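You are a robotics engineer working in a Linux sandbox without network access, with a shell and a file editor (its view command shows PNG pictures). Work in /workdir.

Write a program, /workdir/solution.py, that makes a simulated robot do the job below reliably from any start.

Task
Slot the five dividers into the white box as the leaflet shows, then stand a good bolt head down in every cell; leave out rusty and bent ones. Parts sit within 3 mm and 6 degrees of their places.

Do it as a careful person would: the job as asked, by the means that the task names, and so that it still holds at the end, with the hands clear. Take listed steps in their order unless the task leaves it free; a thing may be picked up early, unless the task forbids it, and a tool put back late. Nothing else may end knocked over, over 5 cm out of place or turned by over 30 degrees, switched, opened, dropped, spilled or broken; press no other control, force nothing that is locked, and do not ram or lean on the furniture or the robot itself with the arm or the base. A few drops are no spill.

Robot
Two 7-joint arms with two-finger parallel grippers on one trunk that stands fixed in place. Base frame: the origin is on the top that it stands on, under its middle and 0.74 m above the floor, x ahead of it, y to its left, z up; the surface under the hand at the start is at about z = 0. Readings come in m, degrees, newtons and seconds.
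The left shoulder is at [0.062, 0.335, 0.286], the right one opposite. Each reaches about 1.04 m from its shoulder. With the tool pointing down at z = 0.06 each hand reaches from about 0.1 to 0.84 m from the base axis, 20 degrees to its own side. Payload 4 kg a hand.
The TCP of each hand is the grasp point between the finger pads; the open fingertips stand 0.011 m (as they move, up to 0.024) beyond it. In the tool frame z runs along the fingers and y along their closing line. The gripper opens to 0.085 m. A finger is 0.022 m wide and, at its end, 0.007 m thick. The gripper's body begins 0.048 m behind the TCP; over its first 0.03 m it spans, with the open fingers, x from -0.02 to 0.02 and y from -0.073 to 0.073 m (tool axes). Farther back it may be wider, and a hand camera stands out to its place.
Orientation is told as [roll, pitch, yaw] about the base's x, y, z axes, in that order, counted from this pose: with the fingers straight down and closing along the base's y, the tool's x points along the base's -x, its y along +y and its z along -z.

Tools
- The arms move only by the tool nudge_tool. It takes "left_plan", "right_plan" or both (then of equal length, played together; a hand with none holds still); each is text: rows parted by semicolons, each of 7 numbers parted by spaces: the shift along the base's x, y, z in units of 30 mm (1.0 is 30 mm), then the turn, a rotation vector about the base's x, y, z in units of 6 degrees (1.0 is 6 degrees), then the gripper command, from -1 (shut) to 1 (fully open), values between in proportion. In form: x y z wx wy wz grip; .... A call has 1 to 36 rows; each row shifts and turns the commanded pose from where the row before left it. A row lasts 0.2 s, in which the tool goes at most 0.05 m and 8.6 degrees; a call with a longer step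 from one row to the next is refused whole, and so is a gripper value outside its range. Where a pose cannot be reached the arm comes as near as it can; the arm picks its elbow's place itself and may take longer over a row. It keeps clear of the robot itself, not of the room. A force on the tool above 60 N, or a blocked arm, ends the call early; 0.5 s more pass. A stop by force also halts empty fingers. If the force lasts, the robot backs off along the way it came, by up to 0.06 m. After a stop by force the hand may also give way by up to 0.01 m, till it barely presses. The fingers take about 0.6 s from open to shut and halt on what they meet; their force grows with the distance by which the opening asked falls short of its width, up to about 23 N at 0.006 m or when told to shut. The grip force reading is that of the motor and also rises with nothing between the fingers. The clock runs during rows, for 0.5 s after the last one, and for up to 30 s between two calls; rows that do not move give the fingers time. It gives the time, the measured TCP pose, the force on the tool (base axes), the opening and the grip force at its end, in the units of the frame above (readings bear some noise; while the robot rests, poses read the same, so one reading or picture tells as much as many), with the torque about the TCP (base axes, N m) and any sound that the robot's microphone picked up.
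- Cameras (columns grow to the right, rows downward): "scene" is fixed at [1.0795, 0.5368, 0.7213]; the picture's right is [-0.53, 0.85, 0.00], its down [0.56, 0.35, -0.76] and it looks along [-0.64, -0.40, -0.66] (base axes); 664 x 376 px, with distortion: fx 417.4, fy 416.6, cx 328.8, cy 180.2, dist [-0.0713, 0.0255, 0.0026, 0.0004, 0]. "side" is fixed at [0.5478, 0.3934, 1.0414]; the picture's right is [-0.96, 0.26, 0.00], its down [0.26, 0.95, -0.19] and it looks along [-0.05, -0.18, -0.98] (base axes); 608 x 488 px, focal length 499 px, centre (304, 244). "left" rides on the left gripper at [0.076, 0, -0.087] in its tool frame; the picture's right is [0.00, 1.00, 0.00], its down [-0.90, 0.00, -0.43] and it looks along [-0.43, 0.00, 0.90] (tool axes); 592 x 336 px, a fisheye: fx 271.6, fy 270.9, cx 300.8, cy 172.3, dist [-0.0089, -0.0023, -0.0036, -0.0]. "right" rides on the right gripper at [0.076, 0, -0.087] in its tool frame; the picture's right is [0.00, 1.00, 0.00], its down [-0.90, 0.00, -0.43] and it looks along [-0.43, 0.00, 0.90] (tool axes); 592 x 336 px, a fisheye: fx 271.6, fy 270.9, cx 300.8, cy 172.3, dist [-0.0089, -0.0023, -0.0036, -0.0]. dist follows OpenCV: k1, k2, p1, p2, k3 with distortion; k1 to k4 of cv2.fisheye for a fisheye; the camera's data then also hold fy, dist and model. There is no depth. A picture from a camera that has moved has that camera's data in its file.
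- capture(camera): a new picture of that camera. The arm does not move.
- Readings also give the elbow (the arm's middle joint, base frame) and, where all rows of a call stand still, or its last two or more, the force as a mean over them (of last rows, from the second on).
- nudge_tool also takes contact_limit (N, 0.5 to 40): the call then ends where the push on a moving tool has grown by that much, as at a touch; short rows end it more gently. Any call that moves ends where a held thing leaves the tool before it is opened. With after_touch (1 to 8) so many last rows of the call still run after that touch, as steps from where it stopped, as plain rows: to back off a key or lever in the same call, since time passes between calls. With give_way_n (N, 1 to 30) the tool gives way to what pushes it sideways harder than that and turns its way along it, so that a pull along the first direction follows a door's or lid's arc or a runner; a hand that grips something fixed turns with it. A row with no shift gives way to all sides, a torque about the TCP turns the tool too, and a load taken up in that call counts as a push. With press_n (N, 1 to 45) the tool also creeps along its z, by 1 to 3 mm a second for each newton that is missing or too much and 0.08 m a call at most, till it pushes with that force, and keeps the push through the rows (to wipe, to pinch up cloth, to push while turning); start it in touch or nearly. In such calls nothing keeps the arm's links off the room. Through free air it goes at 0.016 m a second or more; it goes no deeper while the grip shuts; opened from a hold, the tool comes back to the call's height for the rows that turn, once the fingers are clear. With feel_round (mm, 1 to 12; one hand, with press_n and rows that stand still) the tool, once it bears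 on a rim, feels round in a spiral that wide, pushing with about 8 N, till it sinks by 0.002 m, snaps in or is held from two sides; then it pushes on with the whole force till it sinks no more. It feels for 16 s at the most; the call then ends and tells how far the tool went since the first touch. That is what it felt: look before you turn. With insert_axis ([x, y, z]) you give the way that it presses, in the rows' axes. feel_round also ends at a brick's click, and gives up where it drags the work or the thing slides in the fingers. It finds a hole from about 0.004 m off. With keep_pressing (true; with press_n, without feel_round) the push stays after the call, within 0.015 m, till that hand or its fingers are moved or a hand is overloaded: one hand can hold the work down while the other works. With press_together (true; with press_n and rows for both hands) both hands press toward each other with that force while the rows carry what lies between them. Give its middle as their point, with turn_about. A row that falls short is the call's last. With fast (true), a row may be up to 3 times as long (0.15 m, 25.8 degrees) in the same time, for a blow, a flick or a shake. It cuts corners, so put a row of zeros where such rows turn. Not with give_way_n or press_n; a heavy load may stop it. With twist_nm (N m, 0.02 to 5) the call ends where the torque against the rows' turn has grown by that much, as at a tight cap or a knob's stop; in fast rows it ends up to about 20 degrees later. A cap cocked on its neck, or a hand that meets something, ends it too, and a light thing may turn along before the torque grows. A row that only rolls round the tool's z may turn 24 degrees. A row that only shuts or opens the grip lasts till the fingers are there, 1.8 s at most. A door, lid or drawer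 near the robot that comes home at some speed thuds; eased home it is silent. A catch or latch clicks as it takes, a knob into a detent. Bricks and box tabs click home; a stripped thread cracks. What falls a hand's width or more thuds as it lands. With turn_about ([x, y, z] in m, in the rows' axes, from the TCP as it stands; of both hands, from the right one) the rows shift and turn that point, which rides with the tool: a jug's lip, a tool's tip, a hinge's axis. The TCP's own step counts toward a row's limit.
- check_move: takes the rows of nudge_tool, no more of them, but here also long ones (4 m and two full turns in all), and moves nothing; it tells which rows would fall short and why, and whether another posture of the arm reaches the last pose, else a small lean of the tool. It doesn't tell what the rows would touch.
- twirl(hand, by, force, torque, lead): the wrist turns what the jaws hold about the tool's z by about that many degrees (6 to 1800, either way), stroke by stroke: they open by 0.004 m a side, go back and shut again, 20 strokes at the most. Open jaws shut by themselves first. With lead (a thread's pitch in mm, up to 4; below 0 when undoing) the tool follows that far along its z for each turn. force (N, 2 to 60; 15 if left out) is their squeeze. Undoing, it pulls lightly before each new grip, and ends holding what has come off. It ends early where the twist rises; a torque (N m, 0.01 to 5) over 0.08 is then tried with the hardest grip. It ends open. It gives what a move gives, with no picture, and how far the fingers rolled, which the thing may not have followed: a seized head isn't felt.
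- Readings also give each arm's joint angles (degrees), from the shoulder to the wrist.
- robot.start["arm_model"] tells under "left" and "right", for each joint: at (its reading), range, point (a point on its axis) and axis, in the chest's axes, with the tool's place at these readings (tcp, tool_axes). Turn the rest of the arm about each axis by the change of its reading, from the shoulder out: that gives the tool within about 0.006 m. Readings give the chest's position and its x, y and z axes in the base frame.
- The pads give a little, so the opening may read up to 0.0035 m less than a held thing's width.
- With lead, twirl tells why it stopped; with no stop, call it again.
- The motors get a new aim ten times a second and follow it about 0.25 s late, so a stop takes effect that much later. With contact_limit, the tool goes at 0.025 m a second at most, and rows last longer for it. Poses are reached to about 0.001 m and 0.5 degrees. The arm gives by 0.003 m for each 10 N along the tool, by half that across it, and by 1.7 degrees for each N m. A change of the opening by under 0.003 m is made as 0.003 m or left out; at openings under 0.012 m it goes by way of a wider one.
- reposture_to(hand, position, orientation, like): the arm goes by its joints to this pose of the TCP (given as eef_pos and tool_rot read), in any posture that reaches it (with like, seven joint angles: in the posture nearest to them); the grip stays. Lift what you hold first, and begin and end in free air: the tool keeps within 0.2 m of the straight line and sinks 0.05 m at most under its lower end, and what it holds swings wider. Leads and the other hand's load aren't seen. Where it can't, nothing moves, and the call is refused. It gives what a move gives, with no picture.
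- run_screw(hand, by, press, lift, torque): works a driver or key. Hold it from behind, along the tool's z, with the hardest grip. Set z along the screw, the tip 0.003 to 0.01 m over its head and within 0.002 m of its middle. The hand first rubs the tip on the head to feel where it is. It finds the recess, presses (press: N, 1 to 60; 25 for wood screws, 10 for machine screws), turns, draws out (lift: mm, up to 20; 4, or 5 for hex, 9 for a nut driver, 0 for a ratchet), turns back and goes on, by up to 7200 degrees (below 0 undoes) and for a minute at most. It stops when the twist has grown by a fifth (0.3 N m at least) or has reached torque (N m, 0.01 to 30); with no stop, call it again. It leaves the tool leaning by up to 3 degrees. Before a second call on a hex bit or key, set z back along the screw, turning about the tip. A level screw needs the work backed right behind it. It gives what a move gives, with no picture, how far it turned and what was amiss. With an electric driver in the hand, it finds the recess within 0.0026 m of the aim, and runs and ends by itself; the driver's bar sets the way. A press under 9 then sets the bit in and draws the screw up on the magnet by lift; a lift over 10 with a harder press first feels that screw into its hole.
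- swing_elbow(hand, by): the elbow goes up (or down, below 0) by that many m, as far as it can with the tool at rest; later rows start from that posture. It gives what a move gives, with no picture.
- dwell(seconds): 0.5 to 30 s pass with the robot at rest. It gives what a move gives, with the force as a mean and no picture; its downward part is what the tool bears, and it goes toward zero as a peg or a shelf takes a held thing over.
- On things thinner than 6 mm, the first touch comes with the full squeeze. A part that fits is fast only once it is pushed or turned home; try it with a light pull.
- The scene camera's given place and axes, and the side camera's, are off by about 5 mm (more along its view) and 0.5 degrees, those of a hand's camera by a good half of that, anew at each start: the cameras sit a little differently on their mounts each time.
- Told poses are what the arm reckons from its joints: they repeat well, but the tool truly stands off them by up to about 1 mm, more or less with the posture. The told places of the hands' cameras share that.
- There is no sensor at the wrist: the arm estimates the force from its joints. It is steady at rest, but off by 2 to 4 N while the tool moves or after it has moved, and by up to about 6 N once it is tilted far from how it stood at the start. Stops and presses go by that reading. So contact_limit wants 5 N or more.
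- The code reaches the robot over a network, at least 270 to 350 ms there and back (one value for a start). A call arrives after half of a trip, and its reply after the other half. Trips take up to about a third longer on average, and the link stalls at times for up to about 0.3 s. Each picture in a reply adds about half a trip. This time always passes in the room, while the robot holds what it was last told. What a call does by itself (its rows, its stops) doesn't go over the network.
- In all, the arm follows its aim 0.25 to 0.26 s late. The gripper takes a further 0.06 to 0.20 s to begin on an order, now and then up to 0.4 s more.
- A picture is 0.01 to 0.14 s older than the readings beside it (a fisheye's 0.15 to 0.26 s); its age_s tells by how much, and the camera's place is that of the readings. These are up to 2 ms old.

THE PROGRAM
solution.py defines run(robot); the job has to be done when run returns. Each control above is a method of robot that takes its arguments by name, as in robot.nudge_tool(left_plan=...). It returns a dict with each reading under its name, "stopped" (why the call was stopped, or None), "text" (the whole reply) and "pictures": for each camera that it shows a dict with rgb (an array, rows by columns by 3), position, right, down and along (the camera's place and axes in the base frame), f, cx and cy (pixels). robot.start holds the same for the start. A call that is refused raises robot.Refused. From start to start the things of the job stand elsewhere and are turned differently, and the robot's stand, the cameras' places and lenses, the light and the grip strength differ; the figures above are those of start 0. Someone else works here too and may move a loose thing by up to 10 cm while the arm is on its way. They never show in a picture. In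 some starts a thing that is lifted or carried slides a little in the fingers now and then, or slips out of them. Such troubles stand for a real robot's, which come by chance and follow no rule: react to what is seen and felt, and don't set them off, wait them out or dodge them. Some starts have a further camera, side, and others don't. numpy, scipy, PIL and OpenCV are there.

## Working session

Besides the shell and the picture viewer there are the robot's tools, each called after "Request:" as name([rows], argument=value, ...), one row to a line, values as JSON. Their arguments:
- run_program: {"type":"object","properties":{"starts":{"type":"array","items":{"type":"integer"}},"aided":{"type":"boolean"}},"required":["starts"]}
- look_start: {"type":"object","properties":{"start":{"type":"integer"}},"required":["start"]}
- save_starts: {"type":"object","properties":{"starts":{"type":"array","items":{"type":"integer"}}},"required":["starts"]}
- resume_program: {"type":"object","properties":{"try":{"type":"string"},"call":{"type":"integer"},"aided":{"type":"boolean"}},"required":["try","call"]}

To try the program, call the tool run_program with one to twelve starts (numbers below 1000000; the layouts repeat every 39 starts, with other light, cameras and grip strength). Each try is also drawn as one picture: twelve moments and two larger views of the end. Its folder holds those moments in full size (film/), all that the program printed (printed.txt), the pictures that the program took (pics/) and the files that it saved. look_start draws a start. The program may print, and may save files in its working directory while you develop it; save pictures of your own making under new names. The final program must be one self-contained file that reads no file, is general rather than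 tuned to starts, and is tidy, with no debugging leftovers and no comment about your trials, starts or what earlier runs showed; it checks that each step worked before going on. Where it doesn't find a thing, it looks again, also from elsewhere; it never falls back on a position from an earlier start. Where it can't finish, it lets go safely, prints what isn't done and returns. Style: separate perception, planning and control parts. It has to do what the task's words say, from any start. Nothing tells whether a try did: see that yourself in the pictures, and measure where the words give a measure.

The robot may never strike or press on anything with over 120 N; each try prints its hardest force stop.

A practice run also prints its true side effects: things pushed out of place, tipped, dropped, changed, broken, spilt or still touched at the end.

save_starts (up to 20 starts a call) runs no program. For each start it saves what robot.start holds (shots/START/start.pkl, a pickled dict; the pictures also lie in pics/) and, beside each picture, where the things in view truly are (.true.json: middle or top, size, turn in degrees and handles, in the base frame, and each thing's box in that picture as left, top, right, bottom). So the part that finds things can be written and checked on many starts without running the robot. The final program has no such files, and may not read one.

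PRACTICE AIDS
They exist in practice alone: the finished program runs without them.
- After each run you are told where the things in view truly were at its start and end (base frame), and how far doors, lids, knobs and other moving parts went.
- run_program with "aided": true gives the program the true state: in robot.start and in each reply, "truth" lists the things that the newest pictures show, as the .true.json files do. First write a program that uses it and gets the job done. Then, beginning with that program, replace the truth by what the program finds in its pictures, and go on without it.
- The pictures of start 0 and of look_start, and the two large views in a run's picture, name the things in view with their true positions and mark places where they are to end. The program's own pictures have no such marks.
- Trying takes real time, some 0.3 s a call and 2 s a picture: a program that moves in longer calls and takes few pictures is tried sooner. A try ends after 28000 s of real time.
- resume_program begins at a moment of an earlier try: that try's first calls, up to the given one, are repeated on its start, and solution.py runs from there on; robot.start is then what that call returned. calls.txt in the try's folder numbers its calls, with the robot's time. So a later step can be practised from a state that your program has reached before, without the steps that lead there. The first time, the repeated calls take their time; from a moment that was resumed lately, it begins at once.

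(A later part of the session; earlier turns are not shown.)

View /workdir/view/a.png

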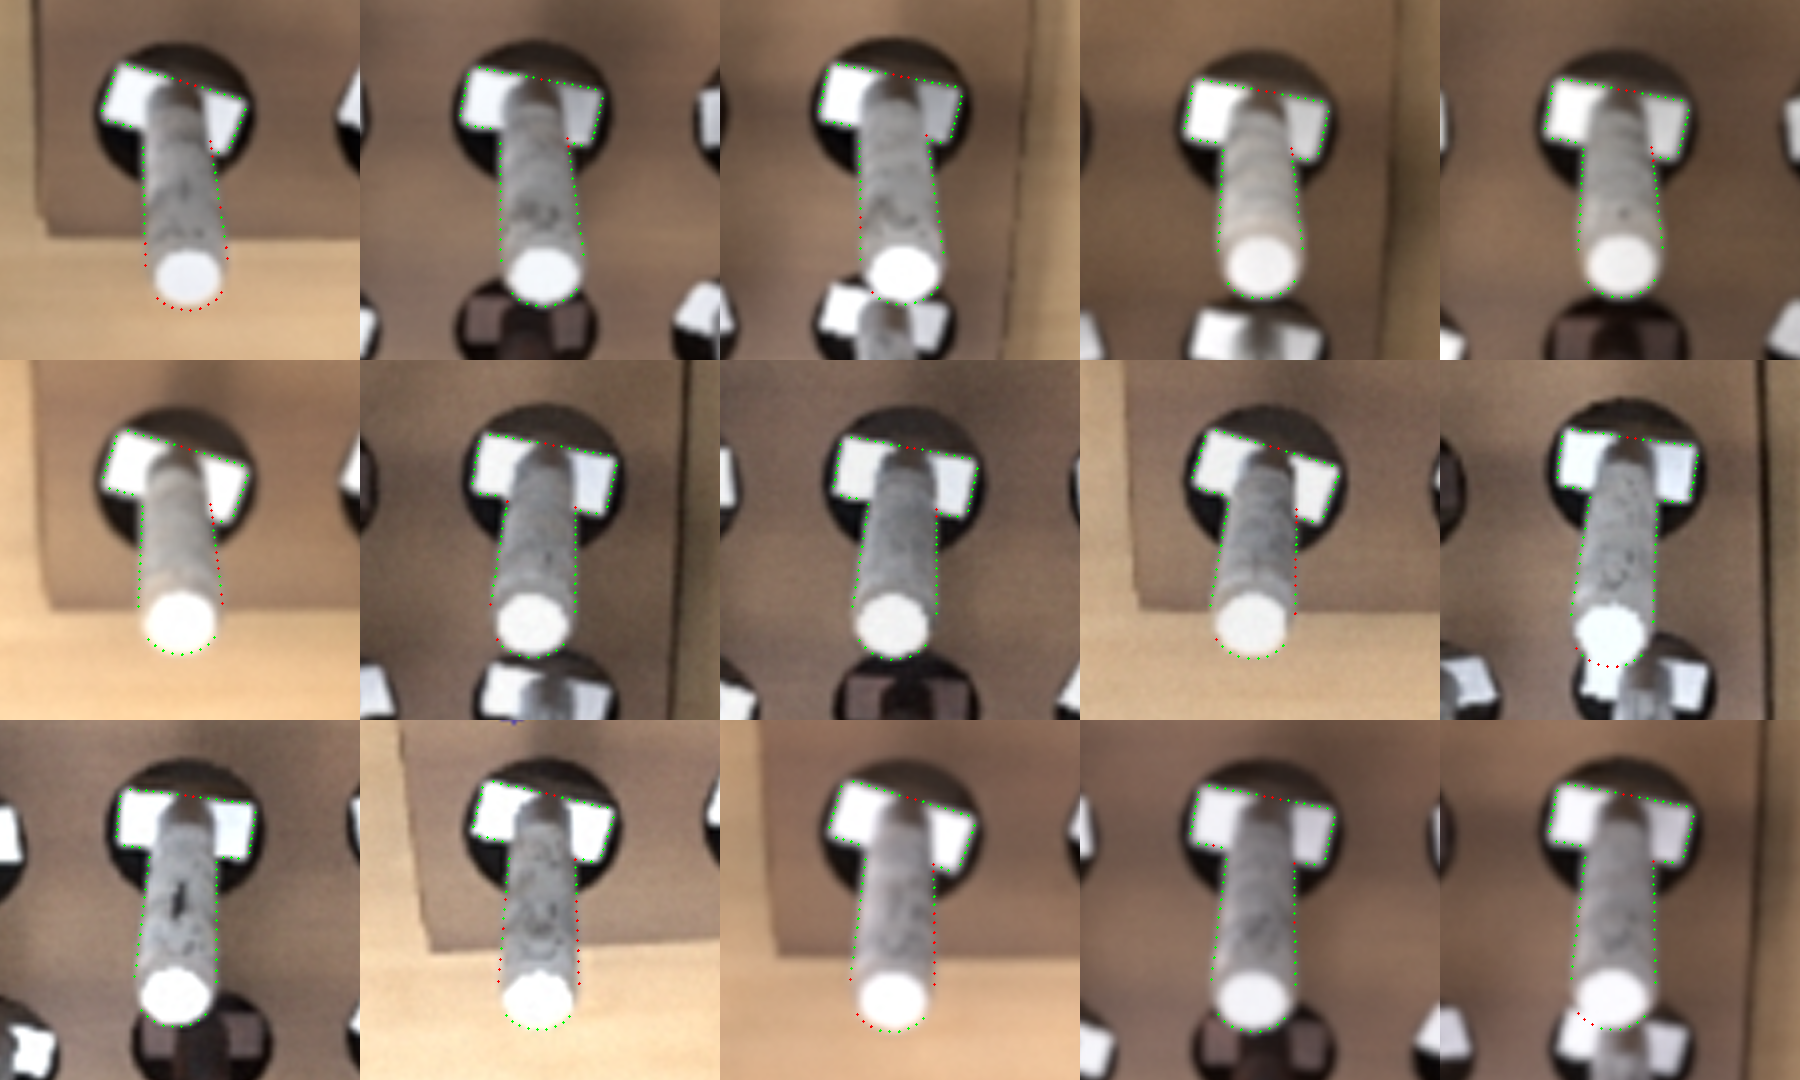

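```bash
cd /workdir; ls; ls src dev; wc -l src/*.py; cat dev/build.sh; cat src/p0_head.py src/p1_view.py
```

```text
dev
pics
runs
shots
solution.py
src
start0
view
dev:
D.pkl
build.sh
cam.py
corr0.npy
dbg.py
logs.py
m.py
montage.py
sol.py
t1.py
t2.py
t3.py
t4.py
t5.py
t6.py
t7.py
t8.py
t9.py
truth.py
x_survey.py

src:
p0_head.py
p1_view.py
p2_fit.py
p3_parts.py
p4_plan.py
p5_arm.py
   72 src/p0_head.py
  226 src/p1_view.py
  124 src/p2_fit.py
  170 src/p3_parts.py
   59 src/p4_plan.py
  104 src/p5_arm.py
  755 total
#!/bin/bash
cd /workdir/src; cat p[0-9]*.py > ../dev/sol.py
"""Slot five dividers into a box, then stand a good bolt head down in each of its twelve cells.

Lengths are in metres and angles in radians. The file has four parts: the parts' shapes,
perception, planning and control.
"""
from dataclasses import dataclass, field, replace

import cv2
import numpy as np
from scipy.ndimage import gaussian_filter1d, map_coordinates, maximum_filter
from scipy.optimize import least_squares
from scipy.spatial.transform import Rotation

deg = np.radians
UP = np.array([0.0, 0.0, 1.0])

# ======================================================================================
# Shapes of the parts and of the hand
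# ======================================================================================

RIM_Z = 0.063
RIM_INNER = (0.0675, 0.051)
RIM_OUTER = (0.0705, 0.054)
FLOOR_Z = 0.013
CELL_PITCH = 0.033

PLATE_Z = 0.012
RACK_HALF = (0.080, 0.095)
RACK_Z = 0.010
RACK_PITCH = 0.036
TRAY_HALF = (0.118, 0.078)
TRAY_Z = 0.023
POCKET_RADIUS = 0.015
POCKETS = [(0.046 * i, 0.050 * j) for i in range(-2, 3) for j in range(-1, 2)]

DIVIDER_LENGTH = {"long": 0.134, "short": 0.101}
DIVIDER_HEIGHT = 0.048
DIVIDER_THICKNESS = 0.003

BOLT_LENGTH = 0.068
SHANK_RADIUS = 0.006
HEAD_HALF = (0.013, 0.006)
HEAD_HEIGHT = 0.008

FULL_OPENING = 0.085
FINGER_REACH = 0.024
CAMERA_AT = np.array([0.076, 0.0, -0.087])
TOOL_DOWN = np.diag([-1.0, 1.0, -1.0])


def turn(yaw):
    c, s = np.cos(yaw), np.sin(yaw)
    return np.array([[c, -s, 0.0], [s, c, 0.0], [0.0, 0.0, 1.0]])


def wrap(angle, period=2 * np.pi):
    return (angle + period / 2) % period - period / 2


def placed(pose, points):
    """Points given in the frame of a flat pose (x, y, yaw), in the base frame."""
    return np.asarray(points, float) @ turn(pose[2]).T + [pose[0], pose[1], 0.0]


def local(pose, points):
    return (np.asarray(points, float) - [pose[0], pose[1], 0.0]) @ turn(pose[2])


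def corners(x, y, z):
    return np.array([[a, b, c] for a in x for b in y for c in z], float)


# ======================================================================================
# Perception: pictures
# ======================================================================================

class View:
    """One picture and its camera. `mount` is the camera's error in its own axes (shift, turn);
    `hand` is the TCP's position and axes and the opening, for a camera that rides on a hand."""

    def __init__(self, picture, mount=None, hand=None):
        self.rgb = picture["rgb"].astype(np.float32)
        self.focal = np.array([picture["f"], picture.get("fy", picture["f"])])
        self.centre = np.array([picture["cx"], picture["cy"]])
        self.fisheye = picture.get("model") == "fisheye"
        self.dist = np.array(picture.get("dist", np.zeros(5)), float)
        self.told_position = np.array(picture["position"], float)
        u, _, vt = np.linalg.svd(np.array([picture[k] for k in ("right", "down", "along")], float).T)
        self.told_axes = u @ vt
        self.hand = hand
        self.remount(np.zeros(6) if mount is None else mount)
        self.channels = {
            "blue": self.rgb[..., 2],
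            "warm": self.rgb[..., :2].mean(2),
            "log blue": 100 * np.log(self.rgb[..., 2] + 20),
            "log warm": 100 * np.log(self.rgb[..., :2].mean(2) + 20),
        }
        self.clear = self._clear_pixels()

    def remount(self, mount):
        self.position = self.told_position + self.told_axes @ mount[:3]
        self.axes = self.told_axes @ Rotation.from_rotvec(mount[3:]).as_matrix()

    def project(self, points):
        q = (np.asarray(points, float) - self.position) @ self.axes
        x, y, z, k = q[..., 0], q[..., 1], q[..., 2], self.dist
        if self.fisheye:
            r = np.hypot(x, y) + 1e-12
            t = np.minimum(np.arctan2(r, z), 1.5)
            gain = t * np.polyval([k[3], k[2], k[1], k[0], 1.0], t * t) / r
            u, v = x * gain, y * gain
        else:
            x, y = (np.clip(a / np.maximum(z, 1e-6), -1.5, 1.5) for a in (x, y))
            r2 = x * x + y * y
            gain = np.polyval([k[4], k[1], k[0], 1.0], r2)
            u = x * gain + 2 * k[2] * x * y + k[3] * (r2 + 2 * x * x)
            v = y * gain + 2 * k[3] * x * y + k[2] * (r2 + 2 * y * y)
        return np.stack([u, v], -1) * self.focal + self.centre

    def silhouette(self, bodies, margin=0):
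        """Mask of the pixels that convex bodies, each given by its corners, cover."""
        mask = np.zeros(self.rgb.shape[:2], np.uint8)
        for body in bodies:
            hull = cv2.convexHull(np.round(self.project(body) * 16).astype(np.int32))
            cv2.fillConvexPoly(mask, hull, 1, shift=4)
        if margin:
            mask = cv2.dilate(mask, cv2.getStructuringElement(cv2.MORPH_ELLIPSE, (2 * margin + 1,) * 2))
        return mask > 0

    def _clear_pixels(self):
        """Pixels that show the room: neither the black round a fisheye's disc nor the own fingers."""
        rows, cols = self.rgb.shape[:2]
        clear = np.zeros((rows, cols), bool)
        clear[2:-2, 2:-2] = True
        if self.fisheye:
            v, u = np.mgrid[:rows, :cols]
            clear &= np.hypot(u - self.centre[0], v - self.centre[1]) < 0.485 * cols
        if self.hand is not None:
            position, axes, opening = self.hand
            clear &= ~self.silhouette([position + body @ axes.T for body in hand_bodies(opening)], 3)
        return clear

    def sample(self, image, pixels):
        return map_coordinates(image, [pixels[..., 1], pixels[..., 0]], order=1, cval=0.0, output=float)

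    def sees(self, points, clear=None):
        clear = self.clear if clear is None else clear
        return self.sample(clear.astype(np.float32), self.project(points)) > 0.99

    def colours(self, points):
        pixels = self.project(points)
        return np.stack([self.sample(self.rgb[..., c], pixels) for c in range(3)], -1)

    def from_above(self, image, grid, z):
        """The image as it would look from straight above if all of it lay at height z."""
        pixels = self.project(np.dstack([grid, np.full(grid.shape[:2], z)])).astype(np.float32)
        return cv2.remap(image.astype(np.float32), pixels[..., 0], pixels[..., 1], cv2.INTER_LINEAR)


def fingertip_reach(opening):
    """How far the fingertips stand beyond the TCP; they swing back as they open."""
    link = 0.0571
    return FINGER_REACH - link + np.sqrt(link ** 2 - (opening / 2 - 0.005) ** 2)


def hand_bodies(opening):
    """Convex pieces that cover the fingers and the palm, in the tool frame."""
    tip, gap = fingertip_reach(opening), opening / 2
    bodies = [corners((-0.02, 0.022), (-0.04, 0.04), (-0.07, -0.056))]
    for side in (-1, 1):
        end = corners((-0.011, 0.011), (side * gap, side * (gap + 0.008)), (tip,))
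        root = corners((-0.011, 0.011), (side * gap, side * (gap + 0.016)), (tip - 0.038, tip - 0.02))
        knuckle = corners((-0.019, 0.019), (side * (gap + 0.002), side * (gap + 0.033)), (tip - 0.038,))
        palm = corners((-0.019, 0.019), (side * 0.004, side * 0.075), (-0.07,))
        bodies += [np.vstack([end, root]), np.vstack([knuckle, palm])]
    return bodies


# ======================================================================================
# Perception: finding outlines
# ======================================================================================

@dataclass
class Edges:
    """Points on a thing's edges: along which way each edge runs, and to which side it is brighter."""
    points: np.ndarray
    along: np.ndarray
    bright: np.ndarray
    channel: str

    def at(self, pose):
        return self.moved(turn(pose[2]), [pose[0], pose[1], 0.0])

    def moved(self, axes, origin):
        return Edges(self.points @ axes.T + origin, self.along @ axes.T, self.bright @ axes.T, self.channel)

    def only(self, keep):
        return Edges(self.points[keep], self.along[keep], self.bright[keep], self.channel)

    def __add__(self, other):
        return Edges(np.vstack([self.points, other.points]), np.vstack([self.along, other.along]),
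                     np.vstack([self.bright, other.bright]), self.channel)


def line(start, end, bright, channel, step):
    start, end = np.array(start, float), np.array(end, float)
    length = np.linalg.norm(end - start)
    count = max(1, round(length / step))
    share = (np.arange(count)[:, None] + 0.5) / count
    ones = np.ones((count, 1))
    return Edges(start + share * (end - start), ones * (end - start) / length, ones * bright, channel)


def rectangle(half, z, outward, channel, step, inset=0.0):
    """`outward` is 1 if the outside is the brighter side, -1 if the inside is."""
    (a, b), (ai, bi) = half, (half[0] - inset, half[1] - inset)
    sides = [line((-ai, s * b, z), (ai, s * b, z), (0, s * outward, 0), channel, step) for s in (-1, 1)]
    sides += [line((s * a, -bi, z), (s * a, bi, z), (s * outward, 0, 0), channel, step) for s in (-1, 1)]
    return sum(sides[1:], sides[0])


def circle(x, y, z, radius, outward, channel, count):
    angle = 2 * np.pi * np.arange(count) / count
    radial = np.stack([np.cos(angle), np.sin(angle), 0 * angle], 1)
    return Edges([x, y, z] + radius * radial, np.cross(UP, radial), outward * radial, channel)


def ground_grid(centre, half, step):
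    xs, ys = (c + np.arange(-round(h / step), round(h / step) + 1) * step for c, h in zip(centre, half))
    return np.dstack(np.meshgrid(xs, ys))


DIRECTIONS = 24
CROSS = cv2.getStructuringElement(cv2.MORPH_CROSS, (3, 3))


def edge_maps(view, grid, z, channel):
    """For each of DIRECTIONS ways, how clearly the plane at height z grows brighter that way (0..1)."""
    image = view.from_above(cv2.GaussianBlur(view.channels[channel], (0, 0), 0.6), grid, z)
    seen = cv2.erode(view.from_above(view.clear, grid, z), np.ones((3, 3))) > 0.99
    gx, gy = (cv2.Sobel(image, cv2.CV_32F, dx, 1 - dx) / 4 for dx in (1, 0))
    size = np.hypot(gx, gy) + 1e-3
    weight = seen * size ** 2 / (size ** 2 + 18 ** 2)
    maps = []
    for angle in 2 * np.pi * np.arange(DIRECTIONS) / DIRECTIONS:
        cosine = np.maximum((gx * np.cos(angle) + gy * np.sin(angle)) / size, 0)
        maps.append(cv2.dilate((weight * cosine ** 8).astype(np.float32), CROSS))
    return maps


def match_outline(view, outline, centre, half, step, yaws):
    """How well a list of level Edges fits at each yaw and at each place of a grid (0..1)."""
    pad = int(max(np.linalg.norm(e.points[:, :2], axis=1).max() for e in outline) / step) + 2
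    grid = ground_grid(centre, np.add(half, pad * step), step)
    rows, cols = grid.shape[0] - 2 * pad, grid.shape[1] - 2 * pad
    score = np.zeros((len(yaws), rows, cols), np.float32)
    for edges in outline:
        maps = edge_maps(view, grid, edges.points[0, 2], edges.channel)
        for layer, yaw in zip(score, yaws):
            turned = edges.at((0, 0, yaw))
            ways = np.arctan2(turned.bright[:, 1], turned.bright[:, 0]) * DIRECTIONS / (2 * np.pi)
            total = np.zeros_like(layer)
            for (i, j), way in zip(np.round(turned.points[:, :2] / step).astype(int) + pad, ways):
                total += maps[round(way) % DIRECTIONS][j:j + rows, i:i + cols]
            layer += total / (len(ways) * len(outline))
    return score, grid[pad:-pad, pad:-pad]


def rough_outline(name):
    """A coarse outline of the box, the rack or the tray; all three look the same after half a turn."""
    if name == "box":
        return [rectangle(np.subtract(RIM_INNER, 0.001), RIM_Z, 1, "log blue", 0.014, 0.004),
                rectangle(np.add(RIM_OUTER, 0.001), RIM_Z, -1, "log blue", 0.014, 0.004)]
    if name == "rack":
        top, reach = PLATE_Z + DIVIDER_HEIGHT, DIVIDER_LENGTH["short"] / 2
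        sides = [line((-reach, y + s * 0.0025, top), (reach, y + s * 0.0025, top), (0, -s, 0), "log warm", 0.025)
                 for y in RACK_PITCH * np.arange(-2, 3) for s in (-1, 1)]
        return [rectangle(RACK_HALF, RACK_Z / 2, 1, "log warm", 0.016), sum(sides[1:], sides[0])]
    tips = [circle(x, y, PLATE_Z + BOLT_LENGTH, SHANK_RADIUS, -1, "log blue", 4) for x, y in POCKETS]
    return [rectangle(TRAY_HALF, TRAY_Z / 2, 1, "log warm", 0.016), sum(tips[1:], tips[0])]


def find_roughly(name, views, centre, half, step, taken=()):
    """The best place (x, y, yaw) for a thing, away from the `taken` places, and how well it fits there."""
    yaws = deg(np.arange(0, 180, 3))
    slack = 2 * round(0.007 / step) + 1
    votes, best = 0.0, 0.0
    for view in views:
        score, grid = match_outline(view, rough_outline(name), centre, half, step, yaws)
        loose = maximum_filter(score, (3, slack, slack), mode=("wrap", "nearest", "nearest"))
        votes = votes + loose ** 4 + 0.3 * score ** 4
        best = np.maximum(best, loose)
    for other in taken:
        votes[:, np.linalg.norm(grid - other[:2], axis=2) < 0.145] = 0
    k, j, i = np.unravel_index(votes.argmax(), votes.shape)
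    return np.array([*grid[j, i], yaws[k]]), float(best[k, j, i])
```

```bash
cd /workdir; cat src/p2_fit.py src/p3_parts.py
```

```text
# ======================================================================================
# Perception: fitting shapes to a fraction of a pixel
# ======================================================================================

LEAST_STEP = {"blue": 10.0, "warm": 6.0, "log blue": 7.0, "log warm": 5.0}


def trace_edges(view, edges, usable, reach, clear=None):
    """Look across each expected edge point for the real edge, up to `reach` pixels away.
    Gives the pixels found, the directions looked in, and which points were in sight and found."""
    pixels = view.project(edges.points)
    along = view.project(edges.points + 1e-3 * edges.along) - pixels
    along /= np.linalg.norm(along, axis=1, keepdims=True) + 1e-12
    across = along[:, ::-1] * [-1, 1]
    brighter = view.project(edges.points + 1e-3 * edges.bright) - pixels
    across *= np.sign((brighter * across).sum(1, keepdims=True))
    steps = np.arange(-reach - 1.5, reach + 1.51, 0.25)
    lines = pixels[:, None] + steps[None, :, None] * across[:, None]
    image = view.channels[edges.channel]
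    profile = np.mean([view.sample(image, lines + k * along[:, None]) for k in (-1, 0, 1)], 0)
    slope = 4 * gaussian_filter1d(profile, 2.0, axis=1, order=1, mode="nearest")
    open_air = view.sample((view.clear if clear is None else clear).astype(np.float32), lines) > 0.99
    peak = (slope[:, 1:-1] >= slope[:, :-2]) & (slope[:, 1:-1] > slope[:, 2:]) & open_air[:, 1:-1]
    merit = peak * slope[:, 1:-1] * (np.abs(steps[1:-1]) <= reach) / (1 + (steps[1:-1] / reach) ** 2)
    rows, best = np.arange(len(pixels)), merit.argmax(1) + 1
    low, top, high = (slope[rows, best + k] for k in (-1, 0, 1))
    offset = steps[best] + 0.125 * np.clip((high - low) / (2 * top - low - high + 1e-9), -1, 1)
    in_sight = usable & open_air[:, np.abs(steps) <= 1.5].all(1)
    found = in_sight & (merit.max(1) > 0) & (top > LEAST_STEP[edges.channel])
    return pixels + offset[:, None] * across, across, in_sight, found


@dataclass
class Fit:
    values: np.ndarray
    shares: np.ndarray
    counts: np.ndarray

    @property
    def share(self):
        """The share of the edge points in sight that lie on real edges."""
        return float(self.shares @ self.counts / max(self.counts.sum(), 1))


def fit_shape(views, shape, guess, spread, reaches, clears=None):
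    """Adjust the values of `shape(values, view)`, a list of (Edges, usable), to the pictures.
    `spread` is how far each value may be off its guess; `reaches` narrow the search, in pixels."""
    guess, spread = np.array(guess, float), np.array(spread, float)
    clears = clears or [None] * len(views)
    values = guess.copy()

    def trace(reach):
        return [[trace_edges(view, edges, usable, reach, clear) for edges, usable in shape(values, view)]
                for view, clear in zip(views, clears)]

    def misses(trial, traces):
        return [[((view.project(edges.points) - pixels) * across).sum(1)
                 for (edges, _), (pixels, across, _, _) in zip(shape(trial, view), traced)]
                for view, traced in zip(views, traces)]

    for reach in reaches:
        traces = trace(reach)
        found = np.concatenate([t[3] for traced in traces for t in traced])

        def flat(trial):
            return np.concatenate([m for per_view in misses(trial, traces) for m in per_view])[found]

        miss = flat(values)
        jacobian = np.stack([(flat(values + 0.01 * step) - miss) / 0.01 for step in np.diag(spread)], 1)
        shift, drift = np.zeros(len(values)), (values - guess) / spread
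        for tolerance in np.geomspace(reach, max(0.4, reach / 8), 8):
            weight = 1 / (1 + ((miss + jacobian @ shift) / tolerance) ** 2) ** 2
            shift = -np.linalg.solve(jacobian.T @ (weight[:, None] * jacobian) + np.eye(len(values)),
                                     jacobian.T @ (weight * miss) + drift)
        values = values + shift * spread
    traces = trace(2.0)
    hits = np.sum([[(t[3] & (np.abs(m) < 1.0)).sum() for t, m in zip(traced, per_view)]
                   for traced, per_view in zip(traces, misses(values, traces))], 0)
    counts = np.sum([[t[2].sum() for t in traced] for traced in traces], 0)
    return Fit(values, hits / np.maximum(counts, 1), counts)


def everywhere(edges):
    return edges, np.ones(len(edges.points), bool)


def facing(view, edges, outward=1):
    """How far the camera stands on the outer side of each edge point."""
    return outward * ((view.position - edges.points) * edges.bright).sum(1)


RIM_EDGES = (rectangle(RIM_INNER, RIM_Z, 1, "blue", 0.004, 0.004),
             rectangle(RIM_OUTER, RIM_Z, -1, "blue", 0.004, 0.004))


def box_shape(values, view):
    """The white rim. Its outer edge counts only where the white wall below it is out of sight."""
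    inner, outer = (edges.at(values) for edges in RIM_EDGES)
    return [everywhere(inner), (outer, facing(view, outer, -1) < -0.003)]


def plate_shape(half, height, values, view):
    """A dark plate against the table: its foot on the near sides, its top on the far sides."""
    top, foot = (rectangle(half, z, 1, "log warm", 0.006, 0.004).at(values) for z in (height, 0.0))
    return [(top, facing(view, top) < 0), (foot, facing(view, foot) > 0)]


def fit_box(views, guess, reaches=(8, 4, 2)):
    return fit_shape(views, box_shape, guess, (0.01, 0.01, 0.1), reaches)


def calibrate_mount(views, box):
    """The hand camera's error on its mount, from pictures of the box's rim taken all round."""
    def shape(values, view):
        view.remount(values[3:])
        return box_shape(values[:3], view)

    spread = [0.02, 0.02, 0.1] + [0.003] * 3 + [0.006] * 3
    fit = fit_shape(views, shape, [*box, 0, 0, 0, 0, 0, 0], spread, (16, 12, 6, 3, 2, 2))
    for view in views:
        view.remount(fit.values[3:])
    return fit


# ======================================================================================
# Perception: dividers and bolts
# ======================================================================================

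def edge_strength(view, edges, clear=None):
    """How much brighter the picture is on the bright side of each edge point (-1..1, 0 if hidden)."""
    pixels = view.project(edges.points)
    across = view.project(edges.points + 1e-3 * edges.bright) - pixels
    across *= 1.3 / (np.linalg.norm(across, axis=-1, keepdims=True) + 1e-12)
    image = view.channels[edges.channel]
    step = view.sample(image, pixels + across) - view.sample(image, pixels - across)
    return np.tanh(step / (6 * LEAST_STEP[edges.channel])) * view.sees(edges.points, clear)


def shape_score(views, shape, values, clears=None):
    return np.mean([(edge_strength(view, edges, clear) * usable).sum() / max(usable.sum(), 4)
                    for view, clear in zip(views, clears or [None] * len(views))
                    for edges, usable in shape(values, view)])


def top_spans(kind):
    """The stretches of a divider's light top edge; the long one's is broken by its slots."""
    end = DIVIDER_LENGTH[kind] / 2 - 0.0015
    slots = [-CELL_PITCH, 0.0, CELL_PITCH] if kind == "long" else []
    return list(zip([-end] + [x + 0.004 for x in slots], [x - 0.004 for x in slots] + [end]))


def top_edge_outline(kind):
    spans, half = top_spans(kind), DIVIDER_THICKNESS / 2
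    sides = [line((a + 0.003, s * half, 0), (b - 0.003, s * half, 0), (0, -s, 0), "log warm", 0.004)
             for a, b in spans for s in (-1, 1)]
    ends = [line((x, -0.0006, 0), (x, 0.0006, 0), (s, 0, 0), "log warm", 0.0004)
            for span in spans for x, s in zip(span, (1, -1))]
    return sum(sides[1:], sides[0]), sum(ends[1:], ends[0])


TOP_EDGES = {kind: top_edge_outline(kind) for kind in DIVIDER_LENGTH}


def divider_shape(kind, top):
    def shape(values, view):
        return [everywhere(edges.moved(turn(values[2]), [values[0], values[1], top])) for edges in TOP_EDGES[kind]]
    return shape


def rack_slots(rack):
    return [np.r_[placed(rack, (0, k * RACK_PITCH, 0))[:2], rack[2]] for k in range(-2, 3)]


def fit_rack(views, guess):
    def shape(values, view):
        return plate_shape(RACK_HALF, RACK_Z, values, view)
    return fit_shape(views, shape, guess, (0.01, 0.01, 0.1), (16, 10, 5, 2))


def fit_tray(views, guess):
    rings = [circle(x, y, TRAY_Z, POCKET_RADIUS, 1, "log warm", 12) for x, y in POCKETS]
    pockets = sum(rings[1:], rings[0])

    def shape(values, view):
        return plate_shape(TRAY_HALF, TRAY_Z, values, view) + [everywhere(pockets.at(values))]

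    rough = fit_shape(views, lambda v, view: shape(v, view)[:2], guess, (0.01, 0.01, 0.1), (16, 10, 5))
    return fit_shape(views, shape, rough.values, (0.003, 0.003, 0.03), (3, 2))


@dataclass
class Part:
    """A divider or a bolt that stands upright: its flat pose and the height of its top."""
    kind: str
    pose: np.ndarray
    top: float


def ridge_profile(views, pose, top, xs):
    """How clearly a light, thin top edge shows at each x along the line of `pose` (0..1)."""
    total, count = 0.0, 1e-6
    for view in views:
        left, middle, right = (placed(pose, np.c_[xs, np.full((len(xs), 2), (y, top))]) for y in (-0.003, 0, 0.003))
        light = [view.sample(view.channels["log warm"], view.project(p)) for p in (left, middle, right)]
        ridge = np.mean([np.tanh(np.maximum(light[1] - light[k], 0) / 25) for k in (0, 2)], 0)
        total, count = total + ridge * view.sees(middle), count + view.sees(middle)
    return total / count


def find_divider(views, slot, top, slide=0.03):
    """The divider that stands along the line of `slot`, up to `slide` from its middle, or None."""
    rough = fit_shape(views, lambda values, view: divider_shape("short", top)(values, view)[:1],
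                      slot, (0.0001, 0.0001, 0.02) + 0.003 * np.abs(turn(slot[2])[:, 1]), (4, 2)).values
    xs = np.arange(-0.11, 0.11, 0.0005)
    ridge = ridge_profile(views, rough, top, xs)

    def merit(guess):
        solid = np.any([(xs > a + guess[1]) & (xs < b + guess[1]) for a, b in top_spans(guess[0])], 0)
        return (ridge[solid] - 0.35).sum()

    kind, shift = max(((kind, shift) for kind in DIVIDER_LENGTH for shift in np.arange(-slide, slide + 1e-6, 0.0005)),
                      key=merit)
    guess = np.r_[placed(rough, (shift, 0, 0))[:2], rough[2]]
    fit = fit_shape(views, divider_shape(kind, top), guess, (0.002, 0.002, 0.02), (2.5, 2, 2))
    return Part(kind, fit.values, top), fit, merit((kind, shift)), shift


HEAD_EDGES = rectangle(HEAD_HALF, HEAD_HEIGHT, -1, "blue", 0.0015, 0.001)
TIP_RADIUS = 0.0055


def bolt_edges(view, axes, foot, length=BOLT_LENGTH):
    """The head's top face, the shank's two flanks and the far rim of the tip, as the camera sees them."""
    eye = (view.position - foot) @ axes
    toward = np.r_[eye[:2], 0] / np.linalg.norm(eye[:2])
    side = np.cross(UP, toward)
    hidden = (HEAD_EDGES.points @ toward < 0.002) & (np.abs(HEAD_EDGES.points @ side) < SHANK_RADIUS + 0.0015)
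    flanks = [line(s * SHANK_RADIUS * side + 0.022 * UP, s * SHANK_RADIUS * side + (length - 0.003) * UP,
                   -s * side, "blue", 0.003) for s in (-1, 1)]
    angle = np.linspace(-1, 1, 9)[:, None]
    radial = -np.cos(angle) * toward + np.sin(angle) * side
    tip = Edges(length * UP + TIP_RADIUS * radial, np.cross(UP, radial), -radial, "blue")
    return [(HEAD_EDGES.moved(axes, foot), ~hidden), everywhere((flanks[0] + flanks[1]).moved(axes, foot)),
            everywhere(tip.moved(axes, foot))]


def standing_bolt_shape(floor):
    """Values: the head's x, y and yaw, and how far the tip stands off in x and y."""
    def shape(values, view):
        lean = Rotation.from_rotvec(np.array([-values[4], values[3], 0]) / BOLT_LENGTH).as_matrix()
        return bolt_edges(view, lean @ turn(values[2]), np.array([values[0], values[1], floor]))
    return shape


def shank_body(point, floor):
    ring = circle(point[0], point[1], 0, SHANK_RADIUS, 1, "blue", 8).points
    return np.vstack([ring + (floor + HEAD_HEIGHT) * UP, ring + (floor + BOLT_LENGTH) * UP])


def clear_of_bolts(view, point, others, floor):
    """The view's clear pixels, less those of the bolts that stand between the camera and `point`."""
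    def distance(p):
        return np.linalg.norm(np.subtract(p[:2], view.position[:2]))
    nearer = [shank_body(p, floor) for p in others if distance(p) < distance(point) - 0.005]
    return view.clear & ~view.silhouette(nearer, 1)


def greyness(views, point, floor):
    """Blue over red on a bolt's tip and upper shank: near 1 on bright steel, far less on rust."""
    points = [point[0], point[1], floor] + np.linspace(0.5, 1, 12)[:, None] * BOLT_LENGTH * UP
    colours = np.vstack([view.colours(points)[view.sees(points)] for view in views])
    return float(np.median((colours[:, 2] + 5) / (colours[:, 0] + 5))) if len(colours) else 0.0


def tip_offset(views, point, floor):
    """How far a bolt's tip stands off the upright through `point`, by where the views agree on a bright disc."""
    grid = ground_grid(point[:2], (0.026, 0.026), 0.001)
    radius = np.hypot(*np.mgrid[-8:9, -8:9])
    disc, ring = (radius <= 4.5).astype(np.float32), ((radius >= 6.5) & (radius <= 8)).astype(np.float32)
    bright = np.min([view.from_above(view.channels["blue"], grid, floor + BOLT_LENGTH) for view in views], 0)
    inner, outer = (cv2.filter2D(bright, -1, k / k.sum()) for k in (disc, ring))
    merit = (inner - 0.3 * outer)[6:-6, 6:-6]
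    return grid[6:-6, 6:-6][np.unravel_index(merit.argmax(), merit.shape)] - point[:2]


def fit_bolt(views, point, floor, others, yaws=deg(np.arange(0, 180, 6))):
    shape = standing_bolt_shape(floor)
    clears = [clear_of_bolts(view, point, others, floor) for view in views]
    yaw = max(yaws, key=lambda a: shape_score(views, lambda v, view: shape(v, view)[:1],
                                              [point[0], point[1], a, 0, 0], clears))
    return fit_shape(views, shape, [point[0], point[1], yaw, 0, 0], (0.003, 0.003, 0.15, 0.0005, 0.0005),
                     (4, 3, 2, 2), clears)
```

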